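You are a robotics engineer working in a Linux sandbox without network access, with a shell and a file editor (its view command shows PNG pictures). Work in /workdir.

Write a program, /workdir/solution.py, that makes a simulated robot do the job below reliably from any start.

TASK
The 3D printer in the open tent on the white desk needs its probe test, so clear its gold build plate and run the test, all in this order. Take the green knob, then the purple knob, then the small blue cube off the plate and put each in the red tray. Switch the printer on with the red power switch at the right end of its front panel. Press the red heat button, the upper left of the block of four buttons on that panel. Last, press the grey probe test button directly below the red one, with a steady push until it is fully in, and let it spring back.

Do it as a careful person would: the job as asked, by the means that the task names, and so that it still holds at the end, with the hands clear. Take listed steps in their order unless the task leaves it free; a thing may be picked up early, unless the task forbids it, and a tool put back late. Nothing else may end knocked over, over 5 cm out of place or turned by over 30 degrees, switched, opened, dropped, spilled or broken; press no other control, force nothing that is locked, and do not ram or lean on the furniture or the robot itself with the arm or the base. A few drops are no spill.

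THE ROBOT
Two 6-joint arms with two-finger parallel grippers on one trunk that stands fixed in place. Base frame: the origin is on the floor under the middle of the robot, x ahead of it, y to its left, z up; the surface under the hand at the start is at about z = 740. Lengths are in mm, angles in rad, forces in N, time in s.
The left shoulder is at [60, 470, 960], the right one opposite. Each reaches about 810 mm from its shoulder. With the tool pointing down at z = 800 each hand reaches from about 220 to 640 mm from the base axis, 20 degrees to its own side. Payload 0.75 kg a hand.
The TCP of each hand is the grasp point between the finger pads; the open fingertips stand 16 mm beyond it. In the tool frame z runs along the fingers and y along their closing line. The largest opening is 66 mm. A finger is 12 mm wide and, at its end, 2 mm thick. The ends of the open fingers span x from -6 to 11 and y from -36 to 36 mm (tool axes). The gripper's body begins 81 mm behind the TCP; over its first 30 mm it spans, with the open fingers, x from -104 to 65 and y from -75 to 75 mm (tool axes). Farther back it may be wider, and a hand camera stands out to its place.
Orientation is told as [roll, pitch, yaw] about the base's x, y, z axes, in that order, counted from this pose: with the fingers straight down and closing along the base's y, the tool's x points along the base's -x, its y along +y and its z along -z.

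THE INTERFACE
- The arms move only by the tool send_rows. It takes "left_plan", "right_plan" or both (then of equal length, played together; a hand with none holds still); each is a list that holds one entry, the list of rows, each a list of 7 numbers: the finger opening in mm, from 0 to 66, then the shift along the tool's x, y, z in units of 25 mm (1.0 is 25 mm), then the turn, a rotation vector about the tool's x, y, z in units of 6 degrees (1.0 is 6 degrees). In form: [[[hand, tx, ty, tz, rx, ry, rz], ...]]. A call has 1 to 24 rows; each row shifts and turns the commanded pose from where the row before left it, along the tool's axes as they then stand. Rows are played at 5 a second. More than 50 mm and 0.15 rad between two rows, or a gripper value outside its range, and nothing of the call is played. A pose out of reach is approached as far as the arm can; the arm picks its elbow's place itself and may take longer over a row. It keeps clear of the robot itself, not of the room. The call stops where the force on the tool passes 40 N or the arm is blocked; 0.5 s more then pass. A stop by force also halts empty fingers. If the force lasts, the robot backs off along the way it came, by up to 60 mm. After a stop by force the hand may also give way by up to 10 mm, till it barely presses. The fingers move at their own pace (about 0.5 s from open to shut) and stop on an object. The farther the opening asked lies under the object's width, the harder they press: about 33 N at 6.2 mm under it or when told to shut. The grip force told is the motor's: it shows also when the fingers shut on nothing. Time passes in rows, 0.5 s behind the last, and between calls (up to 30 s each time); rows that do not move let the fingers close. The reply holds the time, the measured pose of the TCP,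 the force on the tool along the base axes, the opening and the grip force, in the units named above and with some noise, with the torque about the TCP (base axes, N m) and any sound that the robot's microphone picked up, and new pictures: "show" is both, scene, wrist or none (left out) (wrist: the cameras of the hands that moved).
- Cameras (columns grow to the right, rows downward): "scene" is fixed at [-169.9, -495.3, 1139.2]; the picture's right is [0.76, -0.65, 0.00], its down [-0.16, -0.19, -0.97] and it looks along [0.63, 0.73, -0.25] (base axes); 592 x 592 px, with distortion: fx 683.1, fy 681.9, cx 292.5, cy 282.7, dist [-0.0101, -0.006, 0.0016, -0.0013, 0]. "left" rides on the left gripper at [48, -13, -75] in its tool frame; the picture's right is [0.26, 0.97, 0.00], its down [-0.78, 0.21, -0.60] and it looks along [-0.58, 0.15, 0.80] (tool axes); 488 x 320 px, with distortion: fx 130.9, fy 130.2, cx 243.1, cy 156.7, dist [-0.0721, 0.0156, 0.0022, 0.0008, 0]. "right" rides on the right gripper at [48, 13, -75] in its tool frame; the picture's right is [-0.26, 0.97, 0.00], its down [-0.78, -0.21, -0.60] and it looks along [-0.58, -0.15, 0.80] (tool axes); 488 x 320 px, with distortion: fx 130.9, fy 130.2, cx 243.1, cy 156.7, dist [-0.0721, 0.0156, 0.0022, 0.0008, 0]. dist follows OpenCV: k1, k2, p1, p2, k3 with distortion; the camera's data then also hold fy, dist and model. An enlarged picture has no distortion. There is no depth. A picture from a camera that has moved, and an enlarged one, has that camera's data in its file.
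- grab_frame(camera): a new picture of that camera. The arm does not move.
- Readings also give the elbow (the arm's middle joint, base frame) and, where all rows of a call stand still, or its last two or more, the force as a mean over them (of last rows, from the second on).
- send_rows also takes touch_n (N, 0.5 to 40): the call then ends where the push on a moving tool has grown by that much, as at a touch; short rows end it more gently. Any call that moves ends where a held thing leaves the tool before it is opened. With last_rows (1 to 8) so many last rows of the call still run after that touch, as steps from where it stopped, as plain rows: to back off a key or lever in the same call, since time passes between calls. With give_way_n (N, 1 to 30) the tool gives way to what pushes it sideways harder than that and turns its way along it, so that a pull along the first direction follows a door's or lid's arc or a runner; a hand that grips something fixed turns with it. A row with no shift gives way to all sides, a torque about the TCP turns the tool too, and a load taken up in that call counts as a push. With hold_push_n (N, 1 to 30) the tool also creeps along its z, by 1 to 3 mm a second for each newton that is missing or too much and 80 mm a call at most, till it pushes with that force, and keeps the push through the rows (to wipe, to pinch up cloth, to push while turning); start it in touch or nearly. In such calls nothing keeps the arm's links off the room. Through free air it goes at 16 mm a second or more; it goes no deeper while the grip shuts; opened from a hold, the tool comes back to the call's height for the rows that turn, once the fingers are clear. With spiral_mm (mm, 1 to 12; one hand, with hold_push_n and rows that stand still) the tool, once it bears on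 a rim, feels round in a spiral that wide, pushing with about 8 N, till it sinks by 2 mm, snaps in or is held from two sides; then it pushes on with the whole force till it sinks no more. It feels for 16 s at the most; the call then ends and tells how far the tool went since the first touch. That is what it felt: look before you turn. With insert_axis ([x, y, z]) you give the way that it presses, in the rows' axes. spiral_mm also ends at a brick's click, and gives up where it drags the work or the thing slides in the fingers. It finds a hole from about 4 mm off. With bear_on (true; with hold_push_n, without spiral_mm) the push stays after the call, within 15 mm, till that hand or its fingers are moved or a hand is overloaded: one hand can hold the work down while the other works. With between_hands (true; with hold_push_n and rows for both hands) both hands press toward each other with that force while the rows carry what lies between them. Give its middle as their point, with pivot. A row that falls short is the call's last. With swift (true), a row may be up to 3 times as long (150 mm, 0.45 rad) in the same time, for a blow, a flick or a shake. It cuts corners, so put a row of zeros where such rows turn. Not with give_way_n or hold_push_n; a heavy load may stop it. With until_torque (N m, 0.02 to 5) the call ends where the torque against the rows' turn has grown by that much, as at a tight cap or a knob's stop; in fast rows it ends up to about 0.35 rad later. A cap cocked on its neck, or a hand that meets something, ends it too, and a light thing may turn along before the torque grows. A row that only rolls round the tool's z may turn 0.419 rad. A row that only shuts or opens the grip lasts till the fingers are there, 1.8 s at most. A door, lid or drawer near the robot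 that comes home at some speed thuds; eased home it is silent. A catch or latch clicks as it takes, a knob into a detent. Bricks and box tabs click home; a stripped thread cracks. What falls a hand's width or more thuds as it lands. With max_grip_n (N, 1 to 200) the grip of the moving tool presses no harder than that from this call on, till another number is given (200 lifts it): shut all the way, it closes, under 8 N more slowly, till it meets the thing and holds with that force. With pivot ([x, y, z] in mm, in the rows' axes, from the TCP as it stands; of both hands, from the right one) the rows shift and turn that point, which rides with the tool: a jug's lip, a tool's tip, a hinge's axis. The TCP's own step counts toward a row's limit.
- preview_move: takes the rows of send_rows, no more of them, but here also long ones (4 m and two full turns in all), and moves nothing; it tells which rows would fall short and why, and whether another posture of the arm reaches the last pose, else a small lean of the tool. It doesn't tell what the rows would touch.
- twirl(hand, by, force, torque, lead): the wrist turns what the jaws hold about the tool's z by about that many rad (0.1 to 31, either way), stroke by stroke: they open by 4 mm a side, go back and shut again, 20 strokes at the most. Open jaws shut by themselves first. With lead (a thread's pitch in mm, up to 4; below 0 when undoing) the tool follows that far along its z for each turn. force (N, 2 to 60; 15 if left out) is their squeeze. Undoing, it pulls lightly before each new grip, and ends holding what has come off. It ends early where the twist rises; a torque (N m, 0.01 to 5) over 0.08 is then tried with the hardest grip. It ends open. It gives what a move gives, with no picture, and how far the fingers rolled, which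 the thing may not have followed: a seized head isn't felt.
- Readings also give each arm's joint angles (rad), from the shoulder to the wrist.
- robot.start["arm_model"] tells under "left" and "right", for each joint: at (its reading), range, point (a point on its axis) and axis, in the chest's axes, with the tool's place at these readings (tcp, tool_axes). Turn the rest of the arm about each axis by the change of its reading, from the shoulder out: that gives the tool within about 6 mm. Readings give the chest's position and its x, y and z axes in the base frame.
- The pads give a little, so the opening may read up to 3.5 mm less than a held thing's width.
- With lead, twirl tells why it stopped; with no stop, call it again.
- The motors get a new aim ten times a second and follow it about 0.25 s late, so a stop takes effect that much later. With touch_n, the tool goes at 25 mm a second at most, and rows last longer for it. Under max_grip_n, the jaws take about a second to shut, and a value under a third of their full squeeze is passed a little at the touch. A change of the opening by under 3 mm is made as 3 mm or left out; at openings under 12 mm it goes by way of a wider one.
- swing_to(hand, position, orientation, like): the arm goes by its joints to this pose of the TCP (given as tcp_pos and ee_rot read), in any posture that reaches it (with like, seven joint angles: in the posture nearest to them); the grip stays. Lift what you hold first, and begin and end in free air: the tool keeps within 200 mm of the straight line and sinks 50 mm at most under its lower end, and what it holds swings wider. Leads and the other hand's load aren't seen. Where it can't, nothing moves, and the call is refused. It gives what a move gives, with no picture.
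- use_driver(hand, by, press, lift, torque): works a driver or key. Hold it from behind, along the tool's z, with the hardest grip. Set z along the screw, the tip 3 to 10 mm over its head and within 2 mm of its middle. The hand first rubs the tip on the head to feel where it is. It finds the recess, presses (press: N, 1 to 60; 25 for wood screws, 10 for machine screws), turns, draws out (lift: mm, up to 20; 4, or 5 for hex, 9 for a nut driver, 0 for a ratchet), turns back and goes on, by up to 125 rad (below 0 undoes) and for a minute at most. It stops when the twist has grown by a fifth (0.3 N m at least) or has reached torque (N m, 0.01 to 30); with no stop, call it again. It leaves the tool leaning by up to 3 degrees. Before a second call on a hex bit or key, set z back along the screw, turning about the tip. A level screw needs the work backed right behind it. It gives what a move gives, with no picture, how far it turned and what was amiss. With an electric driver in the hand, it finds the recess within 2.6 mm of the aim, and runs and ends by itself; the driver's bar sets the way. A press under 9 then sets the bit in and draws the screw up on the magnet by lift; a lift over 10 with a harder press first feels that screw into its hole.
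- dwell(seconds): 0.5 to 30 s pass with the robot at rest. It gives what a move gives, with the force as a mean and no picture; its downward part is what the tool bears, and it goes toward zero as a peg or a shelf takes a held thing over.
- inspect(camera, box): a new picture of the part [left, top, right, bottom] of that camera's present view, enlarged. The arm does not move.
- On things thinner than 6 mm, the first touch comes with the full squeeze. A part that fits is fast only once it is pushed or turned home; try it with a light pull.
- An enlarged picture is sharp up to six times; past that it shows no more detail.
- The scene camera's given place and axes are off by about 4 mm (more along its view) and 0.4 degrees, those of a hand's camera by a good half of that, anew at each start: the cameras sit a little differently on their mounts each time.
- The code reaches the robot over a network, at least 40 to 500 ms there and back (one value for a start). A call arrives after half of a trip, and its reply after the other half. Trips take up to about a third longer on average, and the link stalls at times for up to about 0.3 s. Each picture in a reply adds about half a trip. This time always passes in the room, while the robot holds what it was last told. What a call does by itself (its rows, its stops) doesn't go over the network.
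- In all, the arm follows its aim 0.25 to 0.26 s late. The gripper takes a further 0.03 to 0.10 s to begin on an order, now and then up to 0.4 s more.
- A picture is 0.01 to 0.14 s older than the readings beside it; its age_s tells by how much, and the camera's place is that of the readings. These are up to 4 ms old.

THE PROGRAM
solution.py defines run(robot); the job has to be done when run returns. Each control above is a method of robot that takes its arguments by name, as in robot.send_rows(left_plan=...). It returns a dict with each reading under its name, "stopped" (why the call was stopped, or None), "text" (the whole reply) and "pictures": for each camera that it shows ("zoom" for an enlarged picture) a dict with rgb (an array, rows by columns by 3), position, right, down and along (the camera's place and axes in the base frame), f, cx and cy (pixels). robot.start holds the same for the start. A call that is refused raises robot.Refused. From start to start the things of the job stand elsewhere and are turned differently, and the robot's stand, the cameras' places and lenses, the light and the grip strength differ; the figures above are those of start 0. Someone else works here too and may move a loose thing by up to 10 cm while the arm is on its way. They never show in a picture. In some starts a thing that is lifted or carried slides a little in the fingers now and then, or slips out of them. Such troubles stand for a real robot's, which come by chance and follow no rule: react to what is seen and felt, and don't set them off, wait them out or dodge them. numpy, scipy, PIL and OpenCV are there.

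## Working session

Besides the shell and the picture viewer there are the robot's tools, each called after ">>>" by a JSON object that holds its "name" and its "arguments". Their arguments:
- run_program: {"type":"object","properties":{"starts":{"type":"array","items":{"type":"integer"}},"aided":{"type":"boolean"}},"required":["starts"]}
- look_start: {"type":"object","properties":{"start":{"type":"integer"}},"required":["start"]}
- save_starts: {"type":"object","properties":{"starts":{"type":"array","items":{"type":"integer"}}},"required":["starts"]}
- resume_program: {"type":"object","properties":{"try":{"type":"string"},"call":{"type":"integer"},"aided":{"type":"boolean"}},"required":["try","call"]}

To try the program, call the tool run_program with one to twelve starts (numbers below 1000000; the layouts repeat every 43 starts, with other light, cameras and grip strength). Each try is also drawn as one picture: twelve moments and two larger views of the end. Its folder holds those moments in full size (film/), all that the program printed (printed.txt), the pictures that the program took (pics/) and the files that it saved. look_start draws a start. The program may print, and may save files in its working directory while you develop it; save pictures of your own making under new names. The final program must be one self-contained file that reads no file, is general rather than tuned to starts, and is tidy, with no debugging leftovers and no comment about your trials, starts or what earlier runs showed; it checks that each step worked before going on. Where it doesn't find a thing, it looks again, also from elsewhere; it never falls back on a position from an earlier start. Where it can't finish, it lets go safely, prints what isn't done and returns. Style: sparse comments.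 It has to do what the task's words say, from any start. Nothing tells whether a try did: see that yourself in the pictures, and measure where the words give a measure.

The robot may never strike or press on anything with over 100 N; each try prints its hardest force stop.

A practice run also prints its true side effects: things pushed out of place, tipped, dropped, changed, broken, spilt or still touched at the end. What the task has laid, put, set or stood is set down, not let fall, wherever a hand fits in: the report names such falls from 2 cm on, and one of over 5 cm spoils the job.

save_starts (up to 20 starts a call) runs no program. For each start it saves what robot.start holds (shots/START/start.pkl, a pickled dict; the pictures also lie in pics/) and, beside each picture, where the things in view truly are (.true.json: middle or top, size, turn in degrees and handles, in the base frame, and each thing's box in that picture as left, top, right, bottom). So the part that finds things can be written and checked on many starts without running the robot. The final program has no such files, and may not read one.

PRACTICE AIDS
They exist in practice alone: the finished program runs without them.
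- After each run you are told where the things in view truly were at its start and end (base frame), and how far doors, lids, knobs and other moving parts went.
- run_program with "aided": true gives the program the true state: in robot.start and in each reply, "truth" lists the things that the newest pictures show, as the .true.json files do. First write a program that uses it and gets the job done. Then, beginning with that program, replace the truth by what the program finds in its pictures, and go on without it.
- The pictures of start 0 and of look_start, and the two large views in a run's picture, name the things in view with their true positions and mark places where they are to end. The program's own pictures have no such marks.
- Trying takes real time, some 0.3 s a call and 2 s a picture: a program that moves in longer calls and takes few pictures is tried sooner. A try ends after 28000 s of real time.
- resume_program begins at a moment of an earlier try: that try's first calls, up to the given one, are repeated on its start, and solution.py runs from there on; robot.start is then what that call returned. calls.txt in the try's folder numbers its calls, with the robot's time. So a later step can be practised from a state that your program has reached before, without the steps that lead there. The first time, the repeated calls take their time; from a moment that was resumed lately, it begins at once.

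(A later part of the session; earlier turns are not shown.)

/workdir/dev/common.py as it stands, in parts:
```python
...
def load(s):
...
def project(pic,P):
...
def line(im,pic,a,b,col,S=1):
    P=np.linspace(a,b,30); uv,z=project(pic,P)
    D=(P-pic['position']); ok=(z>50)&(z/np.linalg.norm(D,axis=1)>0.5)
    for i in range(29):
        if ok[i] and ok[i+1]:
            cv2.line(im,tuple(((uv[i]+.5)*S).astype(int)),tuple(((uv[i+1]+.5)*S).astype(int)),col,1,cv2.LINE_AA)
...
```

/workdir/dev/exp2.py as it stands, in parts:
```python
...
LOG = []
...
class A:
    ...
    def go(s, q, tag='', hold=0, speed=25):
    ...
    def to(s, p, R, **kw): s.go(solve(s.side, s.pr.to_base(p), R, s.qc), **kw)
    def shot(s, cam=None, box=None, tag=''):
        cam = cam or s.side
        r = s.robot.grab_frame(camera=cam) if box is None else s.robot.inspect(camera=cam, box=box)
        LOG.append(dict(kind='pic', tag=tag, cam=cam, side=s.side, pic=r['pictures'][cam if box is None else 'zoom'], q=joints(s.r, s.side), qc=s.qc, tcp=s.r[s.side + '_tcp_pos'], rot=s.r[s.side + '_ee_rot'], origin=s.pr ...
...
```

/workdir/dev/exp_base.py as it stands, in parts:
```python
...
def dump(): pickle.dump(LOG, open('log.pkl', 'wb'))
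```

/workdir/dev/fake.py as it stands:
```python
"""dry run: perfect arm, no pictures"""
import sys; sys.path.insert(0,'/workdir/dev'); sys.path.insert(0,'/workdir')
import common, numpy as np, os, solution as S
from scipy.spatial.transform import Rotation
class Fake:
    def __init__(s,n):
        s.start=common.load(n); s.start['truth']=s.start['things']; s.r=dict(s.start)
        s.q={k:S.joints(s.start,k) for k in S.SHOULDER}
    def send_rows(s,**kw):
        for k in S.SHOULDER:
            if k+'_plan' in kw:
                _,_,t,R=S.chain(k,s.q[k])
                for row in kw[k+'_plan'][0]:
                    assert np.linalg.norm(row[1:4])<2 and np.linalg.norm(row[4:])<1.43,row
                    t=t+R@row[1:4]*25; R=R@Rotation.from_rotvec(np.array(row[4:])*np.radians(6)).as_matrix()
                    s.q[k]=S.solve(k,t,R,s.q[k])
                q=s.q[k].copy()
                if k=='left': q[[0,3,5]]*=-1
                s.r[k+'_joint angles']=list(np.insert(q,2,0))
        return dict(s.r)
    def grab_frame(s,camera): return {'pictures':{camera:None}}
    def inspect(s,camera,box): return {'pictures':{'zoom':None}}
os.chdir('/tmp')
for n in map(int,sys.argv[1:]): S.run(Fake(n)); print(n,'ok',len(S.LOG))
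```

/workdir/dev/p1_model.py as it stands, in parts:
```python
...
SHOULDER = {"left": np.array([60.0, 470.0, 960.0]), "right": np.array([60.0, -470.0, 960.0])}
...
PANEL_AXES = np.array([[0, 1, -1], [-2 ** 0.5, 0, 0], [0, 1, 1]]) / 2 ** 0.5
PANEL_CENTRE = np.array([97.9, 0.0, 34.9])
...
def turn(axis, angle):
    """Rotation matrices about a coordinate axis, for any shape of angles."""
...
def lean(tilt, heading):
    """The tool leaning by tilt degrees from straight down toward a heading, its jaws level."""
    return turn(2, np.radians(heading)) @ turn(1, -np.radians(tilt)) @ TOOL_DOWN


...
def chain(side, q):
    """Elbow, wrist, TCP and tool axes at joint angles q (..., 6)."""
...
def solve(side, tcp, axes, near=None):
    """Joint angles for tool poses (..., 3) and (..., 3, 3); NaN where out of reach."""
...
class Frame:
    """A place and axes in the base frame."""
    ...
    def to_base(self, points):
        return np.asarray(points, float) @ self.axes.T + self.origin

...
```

View /workdir/dev/o.png

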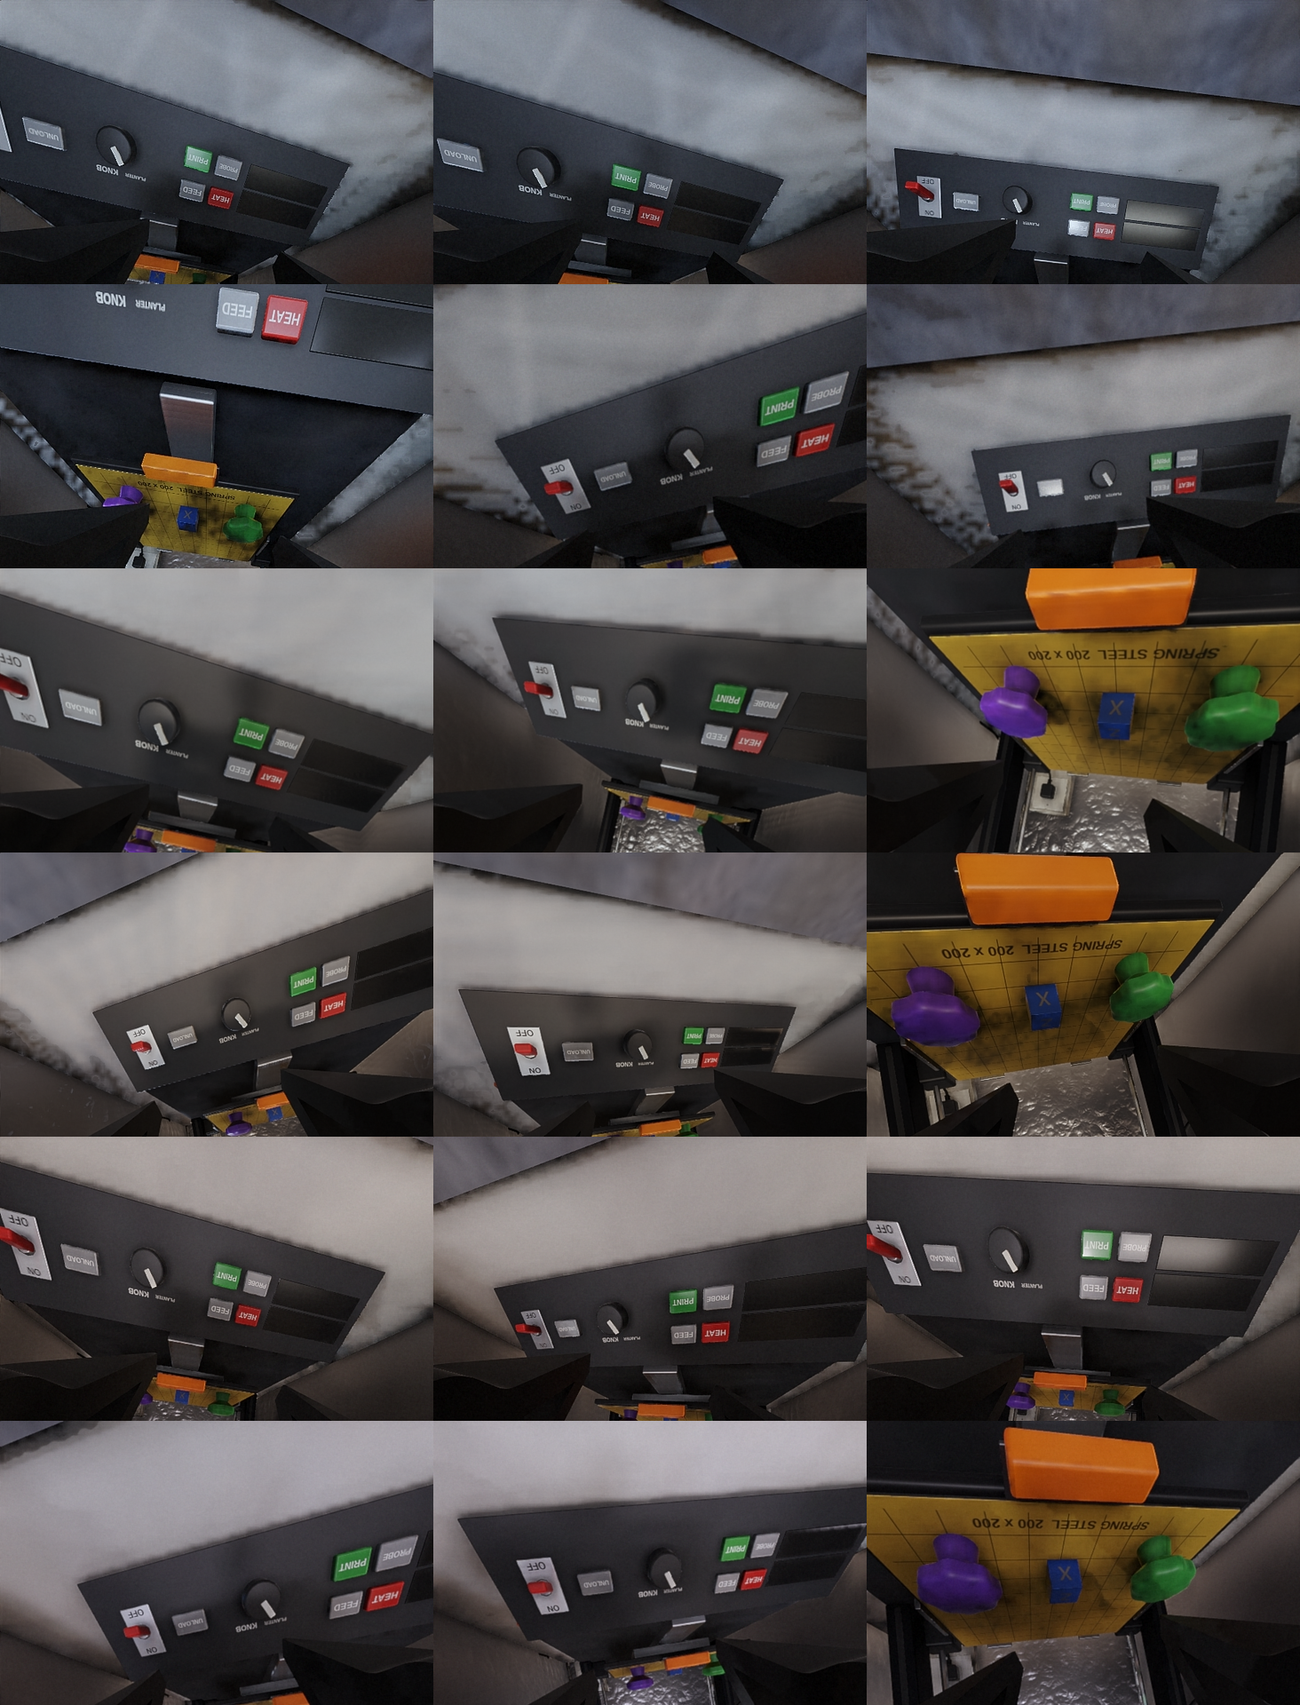

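```bash
cd /workdir; python3 - <<'E'
s=open('dev/exp2.py').read().split('def run(robot):')[0]
s+='''
def boxof(pic, P, size):
    d = P - pic['position']; z = d @ pic['along']
    u = pic['f'] * d @ pic['right'] / z + pic['cx']; v = pic['f'] * d @ pic['down'] / z + pic['cy']; h = max(size * pic['f'] / z / 2, 20)
    return [int(max(u - h, 0)), int(max(v - h, 0)), int(min(u + h, 591)), int(min(v + h, 591))]
def run(robot):
    h = [t for t in robot.start['truth'] if 'heat' in t['name']][0]
    tray = np.array([t for t in robot.start['truth'] if 'tray' in t['name']][0]['centre'])
    pr = Frame(np.array(h['centre']) - [467, 74, 785] + [361, 22, 740])
    arms = {k: A(robot, k, pr) for k in SHOULDER}
    for a in arms.values():
        sg = 1 if a.side == 'left' else -1
        _, _, t, R = chain(a.side, a.qc)
        a.go(solve(a.side, np.array([150, t[1], 1020]), lean(0, 0)), tag='back')
        a.go(solve(a.side, np.array([100, sg * 250, 1000]), lean(0, -sg * 60)), tag='park')
    a = arms['left']; sc = robot.start['pictures']['scene']
    a.shot('scene', tag='parked')
    for tag, p, size in (('buttons', [95, 40, 38], 90), ('switch', [95, -110, 38], 90), ('panel', [95, 0, 38], 340), ('green', [219, 58, 116], 70), ('purple', [219, -62, 116], 70), ('plate', [270, 0, 100], 260)):
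        a.shot('scene', boxof(sc, pr.to_base(p), size), tag)
    a.shot('scene', boxof(sc, tray, 170), 'tray')
    if sc['position'][2] < 1400:
        a.to([-160, 40, 220], lean(30, -20), tag='in')
        for g in (66, 0):
            a.grip = g
            for hd in (-40, 45):
                a.to([-60, 60, 130], lean(0, hd), hold=3)
                a.shot('scene', boxof(sc, np.array(a.r['left_tcp_pos']) + [0, 0, 30], 130), 'finger%d_%d' % (g, hd))
            a.to([30, 60, 70], lean(5, 0), hold=1)
            a.shot(box=[180, 90, 310, 175], tag='tips%d' % g)
    pickle.dump(LOG, open('log.pkl', 'wb'))
'''
open('dev/exp3.py','w').write(s)
E
cat dev/p1_model.py dev/exp3.py > solution.py; python3 dev/fake.py 2 12
```

```text
2 ok 25
12 ok 37
```

>>> {"name": "run_program", "arguments": {"starts": [2,12], "aided": true}}

```text
start 2: the program ran to its end; ended at 35 s after 25 calls; force stops 0; side effects: none; picture: runs/005_start2/film.png
truly, at the start (base frame, mm): knob middle [580.0, 30.0, 856.0], turned -90.0 degrees; reject tray middle [378.0, 329.0, 748.0], turned 12.0 degrees; knob middle [580.0, -90.0, 856.0], turned -90.0 degrees; test cube middle [600.0, -30.0, 850.0], turned -90.0 degrees; left tent printer power switch middle [447.0, -161.0, 781.0], turned to -19.0 degrees (shut -19.0, open 19.0); left tent printer heat button middle [467.0, 24.0, 785.0], slid to -0.0 (shut 0.0, open 3.0); left tent printer probe button middle [449.0, 24.0, 767.0], slid to -0.0 (shut 0.0, open 3.0); left tent left zip middle [351.0, 192.0, 776.0], slid to 637.0 (shut 0.0, open 637.0); left tent right zip middle [351.0, -248.0, 776.0], slid to 637.0 (shut 0.0, open 637.0); left tent printer unload button middle [458.0, -121.0, 776.0], slid to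 -0.0 (shut 0.0, open 3.0); left tent printer file dial middle [448.0, -66.0, 777.0], turned to 0.0 degrees (shut 0.0, open 60.0); left tent hem middle [330.0, -28.0, 749.0], turned to 88.0 degrees (shut 0.0, open 88.0); left tent printer feed button middle [467.0, -3.0, 785.0], slid to -0.0 (shut 0.0, open 3.0); left tent printer print button middle [449.0, -3.0, 767.0], slid to -0.0 (shut 0.0, open 3.0); left tent printer head cable middle [660.0, 123.0, 1041.0]; filament dryer lid middle [482.0, -456.0, 964.0], turned to -0.0 degrees (shut 0.0, open 105.0)
truly, at the end (base frame, mm): knob middle [580.0, 30.0, 856.0], turned -90.0 degrees; reject tray middle [378.0, 329.0, 748.0], turned 12.0 degrees; knob middle [580.0, -90.0, 856.0], turned -90.0 degrees; test cube middle [600.0, -30.0, 850.0], turned -90.0 degrees; left tent printer power switch middle [447.0, -161.0, 781.0], turned to -19.0 degrees (shut -19.0, open 19.0); left tent printer heat button middle [467.0, 24.0, 785.0], slid to -0.0 (shut 0.0, open 3.0); left tent printer probe button middle [449.0, 24.0, 767.0], slid to -0.0 (shut 0.0, open 3.0); left tent printer print button middle [449.0, -3.0, 767.0], slid to -0.0 (shut 0.0, open 3.0); left tent hem middle [330.0, -28.0, 749.0], turned to 88.0 degrees (shut 0.0, open 88.0); left tent printer file dial middle [448.0, -66.0, 777.0], turned to 0.0 degrees (shut 0.0, open 60.0); left tent left zip middle [351.0, 192.0, 776.0], slid to 637.0 (shut 0.0, open 637.0); left tent printer unload button middle [458.0, -121.0, 776.0], slid to -0.0 (shut 0.0, open 3.0); build plate middle [636.0, -31.0, 846.0], turned -90.0 degrees; left tent printer bed middle [650.0, -31.0, 828.0], slid to -0.0 (shut -60.0, open 60.0); left tent printer middle [639.0, -31.0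, 970.0], turned -90.0 degrees; left tent right zip middle [351.0, -248.0, 776.0], slid to 637.0 (shut 0.0, open 637.0)
truly, parts that move: left tent printer power switch turns from -19 (shut) to 19 (open) degrees: -19 at the start, -19 to -19 on the way, -19 at the end; left tent printer heat button slides from 0 (shut) to 3 (open) mm: -0 at the start, -0 to -0 on the way, -0 at the end; left tent printer probe button slides from 0 (shut) to 3 (open) mm: -0 at the start, -0 to -0 on the way, -0 at the end; left tent left zip slides from 0 (shut) to 637 (open) mm: 637 at the start, 637 to 637 on the way, 637 at the end; left tent right zip slides from 0 (shut) to 637 (open) mm: 637 at the start, 637 to 637 on the way, 637 at the end; left tent printer unload button slides from 0 (shut) to 3 (open) mm: -0 at the start, -0 to -0 on the way, -0 at the end; left tent printer file dial turns from 0 (shut) to 60 (open) degrees: 0 at the start, 0 to 0 on the way, 0 at the end; left tent hem turns from 0 (shut) to 88 (open) degrees: 88 at the start, 88 to 88 on the way, 88 at the end

start 12: the program ran to its end; ended at 11 s after 12 calls; force stops 0; side effects: none; picture: runs/005_start12/film.png
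truly, at the start (base frame, mm): knob middle [580.0, 80.0, 856.0], turned -90.0 degrees; reject tray middle [390.0, 368.0, 748.0], turned 111.0 degrees; knob middle [580.0, -40.0, 856.0], turned -90.0 degrees; test cube middle [600.0, 20.0, 850.0], turned -90.0 degrees; left tent printer power switch middle [447.0, -111.0, 781.0], turned to -19.0 degrees (shut -19.0, open 19.0); left tent printer heat button middle [467.0, 74.0, 785.0], slid to -0.0 (shut 0.0, open 3.0); left tent printer probe button middle [449.0, 74.0, 767.0], slid to -0.0 (shut 0.0, open 3.0); left tent left zip middle [351.0, 242.0, 776.0], slid to 637.0 (shut 0.0, open 637.0); left tent printer feed button middle [467.0, 47.0, 785.0], slid to -0.0 (shut 0.0, open 3.0); left tent hem middle [330.0, 22.0, 749.0], turned to 88.0 degrees (shut 0.0, open 88.0); left tent printer print button middle [449.0, 47.0, 767.0], slid to -0.0 (shut 0.0, open 3.0); left tent printer file dial middle [448.0, -16.0, 777.0], turned to 0.0 degrees (shut 0.0, open 60.0); left tent right zip middle [351.0, -198.0, 776.0], slid to 637.0 (shut 0.0, open 637.0); left tent printer head cable middle [660.0, 173.0, 1041.0]; left tent printer unload button middle [458.0, -71.0, 776.0], slid to -0.0 (shut 0.0, open 3.0); left tent printer print head middle [661.0, 19.0, 1083.0], slid to -0.0 (shut -100.0, open 100.0)
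truly, at the end (base frame, mm): knob middle [580.0, 80.0, 856.0], turned -90.0 degrees; reject tray middle [390.0, 368.0, 748.0], turned 111.0 degrees; knob middle [580.0, -40.0, 856.0], turned -90.0 degrees; test cube middle [600.0, 20.0, 850.0], turned -90.0 degrees; left tent printer power switch middle [447.0, -111.0, 781.0], turned to -19.0 degrees (shut -19.0, open 19.0); left tent printer heat button middle [467.0, 74.0, 785.0], slid to -0.0 (shut 0.0, open 3.0); left tent printer probe button middle [449.0, 74.0, 767.0], slid to -0.0 (shut 0.0, open 3.0); left tent right zip middle [351.0, -198.0, 776.0], slid to 637.0 (shut 0.0, open 637.0); left tent left zip middle [351.0, 242.0, 776.0], slid to 637.0 (shut 0.0, open 637.0); filament dryer start button middle [364.0, -392.0, 820.0], slid to -0.0 (shut 0.0, open 3.0); filament dryer stop button middle [364.0, -420.0, 820.0], slid to -0.0 (shut 0.0, open 3.0); filament dryer lid middle [482.0, -406.0, 964.0], turned to -0.0 degrees (shut 0.0, open 105.0); left tent hem middle [330.0, 22.0, 749.0], turned to 88.0 degrees (shut 0.0, open 88.0); left tent printer unload button middle [458.0, -71.0, 776.0], slid to -0.0 (shut 0.0, open 3.0)
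truly, parts that move: left tent printer power switch turns from -19 (shut) to 19 (open) degrees: -19 at the start, -19 to -19 on the way, -19 at the end; left tent printer heat button slides from 0 (shut) to 3 (open) mm: -0 at the start, -0 to -0 on the way, -0 at the end; left tent printer probe button slides from 0 (shut) to 3 (open) mm: -0 at the start, -0 to -0 on the way, -0 at the end; left tent left zip slides from 0 (shut) to 637 (open) mm: 637 at the start, 637 to 637 on the way, 637 at the end; left tent printer feed button slides from 0 (shut) to 3 (open) mm: -0 at the start, -0 to -0 on the way, -0 at the end; left tent hem turns from 0 (shut) to 88 (open) degrees: 88 at the start, 88 to 88 on the way, 88 at the end; left tent printer print button slides from 0 (shut) to 3 (open) mm: -0 at the start, -0 to -0 on the way, -0 at the end; left tent printer file dial turns from 0 (shut) to 60 (open) degrees: 0 at the start, 0 to 0 on the way, 0 at the end
```

```bash
cd /workdir; cat > dev/an3.py <<'E'
import sys,pickle; sys.path.insert(0,'/workdir/dev')
from p1_model import *
from common import project
from PIL import Image
L={s:{e['tag']:e for e in pickle.load(open(f'/workdir/runs/005_start{s}/log.pkl','rb')) if e['kind']=='pic'} for s in (2,12)}
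def rect(pic,o,ex,ey,w,h,S,grid=10):
    u,v=np.meshgrid((np.arange(w*S)+.5)/S-w/2,h/2-(np.arange(h*S)+.5)/S)
    uv,_=project(pic,(o+u[...,None]*ex+v[...,None]*ey).reshape(-1,3)); uv=uv.reshape(h*S,w*S,2).astype(np.float32)
    im=cv2.remap(pic['rgb'],uv[...,0],uv[...,1],cv2.INTER_CUBIC); im=(255*(im/255.)**.7).astype(np.uint8); g=im.copy()
    for a in range(-(w//2//grid)*grid,w//2+1,grid): cv2.line(g,(int((a+w/2)*S),0),(int((a+w/2)*S),h*S),(0,255,255) if a else (255,255,0),1)
    for a in range(-(h//2//grid)*grid,h//2+1,grid): cv2.line(g,(0,int((h/2-a)*S)),(w*S,int((h/2-a)*S)),(0,255,255) if a else (255,255,0),1)
    return cv2.addWeighted(im,.7,g,.3,0)
if __name__=='__main__':
    out=Image.new('RGB',(1640,1300))
    x=0
    for t in ('finger66_-40','finger66_45','finger0_-40','finger0_45'):
        e=L[2][t];p=e['pic'];o=np.array(e['tcp'])+[0,0,30]
        d=o-p['position'];ex=np.cross(d,Z);ex/=np.linalg.norm(ex);print(t,np.degrees(np.arctan2(d[1],d[0])),e['rot'])
        out.paste(Image.fromarray(rect(p,o,ex,Z,100,120,4)),(x,0));x+=410
    x=0
    for t,pos in (('green',[580,30,856]),('purple',[580,-90,856])):
        p=L[2][t]['pic'];d=pos-p['position'];d/=np.linalg.norm(d);ex=np.cross(d,Z);ex/=np.linalg.norm(ex);print('elev',np.degrees(np.arcsin(-d[2])))
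        out.paste(Image.fromarray(rect(p,np.array(pos),ex,np.cross(ex,d),60,60,6,5)),(x,490));x+=370
    out.paste(Image.fromarray(rect(L[12]['green']['pic'],np.array([580,80,866]),-Y,X,60,60,6,5)),(740,490))
    out.paste(Image.fromarray(rect(L[12]['tray']['pic'],np.array([390,368,756]),turn(2,np.radians(111))@X,turn(2,np.radians(111))@Y,140,100,3)),(1120,490))
    out.paste(Image.fromarray((255*(L[2]['tips66']['pic']['rgb']/255)**.6).astype(np.uint8)),(0,870)); out.paste(Image.fromarray((255*(L[2]['tips0']['pic']['rgb']/255)**.6).astype(np.uint8)),(500,870))
    out.paste(Image.fromarray(L[2]['tray']['pic']['rgb']).resize((420,420)),(1000,870))
    out.save('/workdir/dev/o.png')
    for t in ('tips66','tips0'):
        e=L[2][t];_,_,tcp,R=chain('left',e['q']);h=33 if t=='tips66' else 0
        print(t,project(e['pic'],tcp+np.array([[6,h,16],[6,-h,16],[-6,h,16],[0,0,0]])@R.T)[0].round(),e['pic']['f'])
E
python3 dev/an3.py
```

```text
finger66_-40 45.24711520007305 [0.007, -0.005, -0.7]
finger66_45 45.188278737415295 [-0.005, -0.007, 0.779]
finger0_-40 45.11145883459943 [0.016, 0.022, -0.695]
finger0_45 45.21142258103931 [0.026, -0.011, 0.782]
elev 24.39708072129439
elev 25.863554718167254
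tips66 [[390. 194.]
 [ 85. 120.]
 [367. 238.]
 [238. 224.]] 473.3
tips0 [[248. 159.]
 [248. 159.]
 [234. 207.]
 [241. 224.]] 473.3
```

View /workdir/dev/o.png

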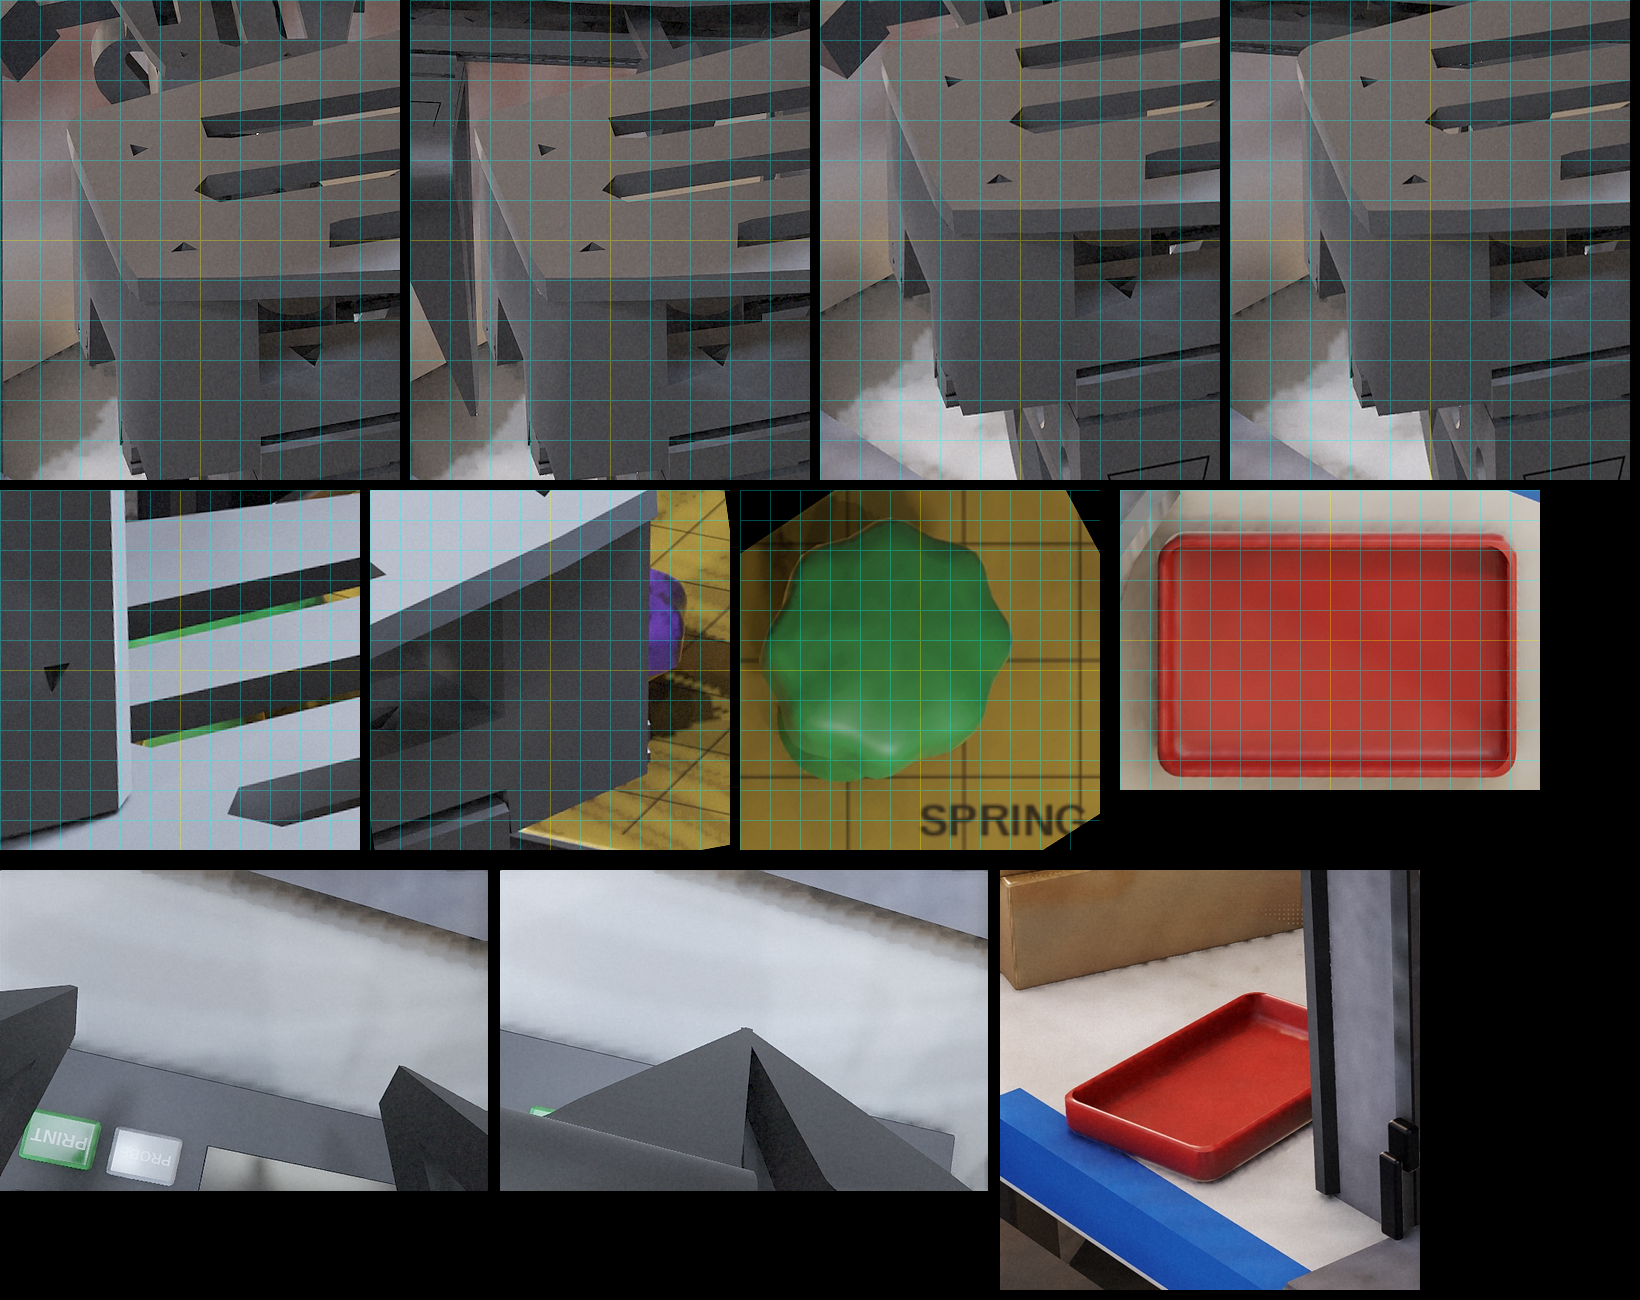

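```bash
cd /workdir; cat > dev/an4.py <<'E'
from an3 import *
L3={e['tag']:e for e in pickle.load(open('/workdir/runs/003_start0/log.pkl','rb'))}
out=Image.new('RGB',(1500,1180))
ex,ey,n=PANEL_AXES.T; print(PANEL_AXES)
o=PANEL_CENTRE+[361,22,740]
out.paste(Image.fromarray(rect(L[12]['panel']['pic'],o,ex,ey,370,120,4)),(0,0))
out.paste(Image.fromarray(rect(L[12]['buttons']['pic'],o+5*n+38.5*Y,ex,ey,80,70,6,5)),(0,490))
out.paste(Image.fromarray(rect(L[12]['switch']['pic'],o-120*Y,ex,ey,80,70,6,5)),(490,490))
p=L3['knobs']['pic'];pos=np.array([580,80,856.])
d=pos-p['position'];d/=np.linalg.norm(d);e1=np.cross(d,Z);e1/=np.linalg.norm(e1);print('elev',np.degrees(np.arcsin(-d[2])))
out.paste(Image.fromarray(rect(p,pos,e1,np.cross(e1,d),60,60,8,5)),(990,490))
out.crop((0,0,1500,980)).save('/workdir/dev/o.png')
E
cd dev; python3 an4.py
```

```text
[[ 0.          0.70710678 -0.70710678]
 [-1.          0.          0.        ]
 [ 0.          0.70710678  0.70710678]]
elev 16.67995289584571
```

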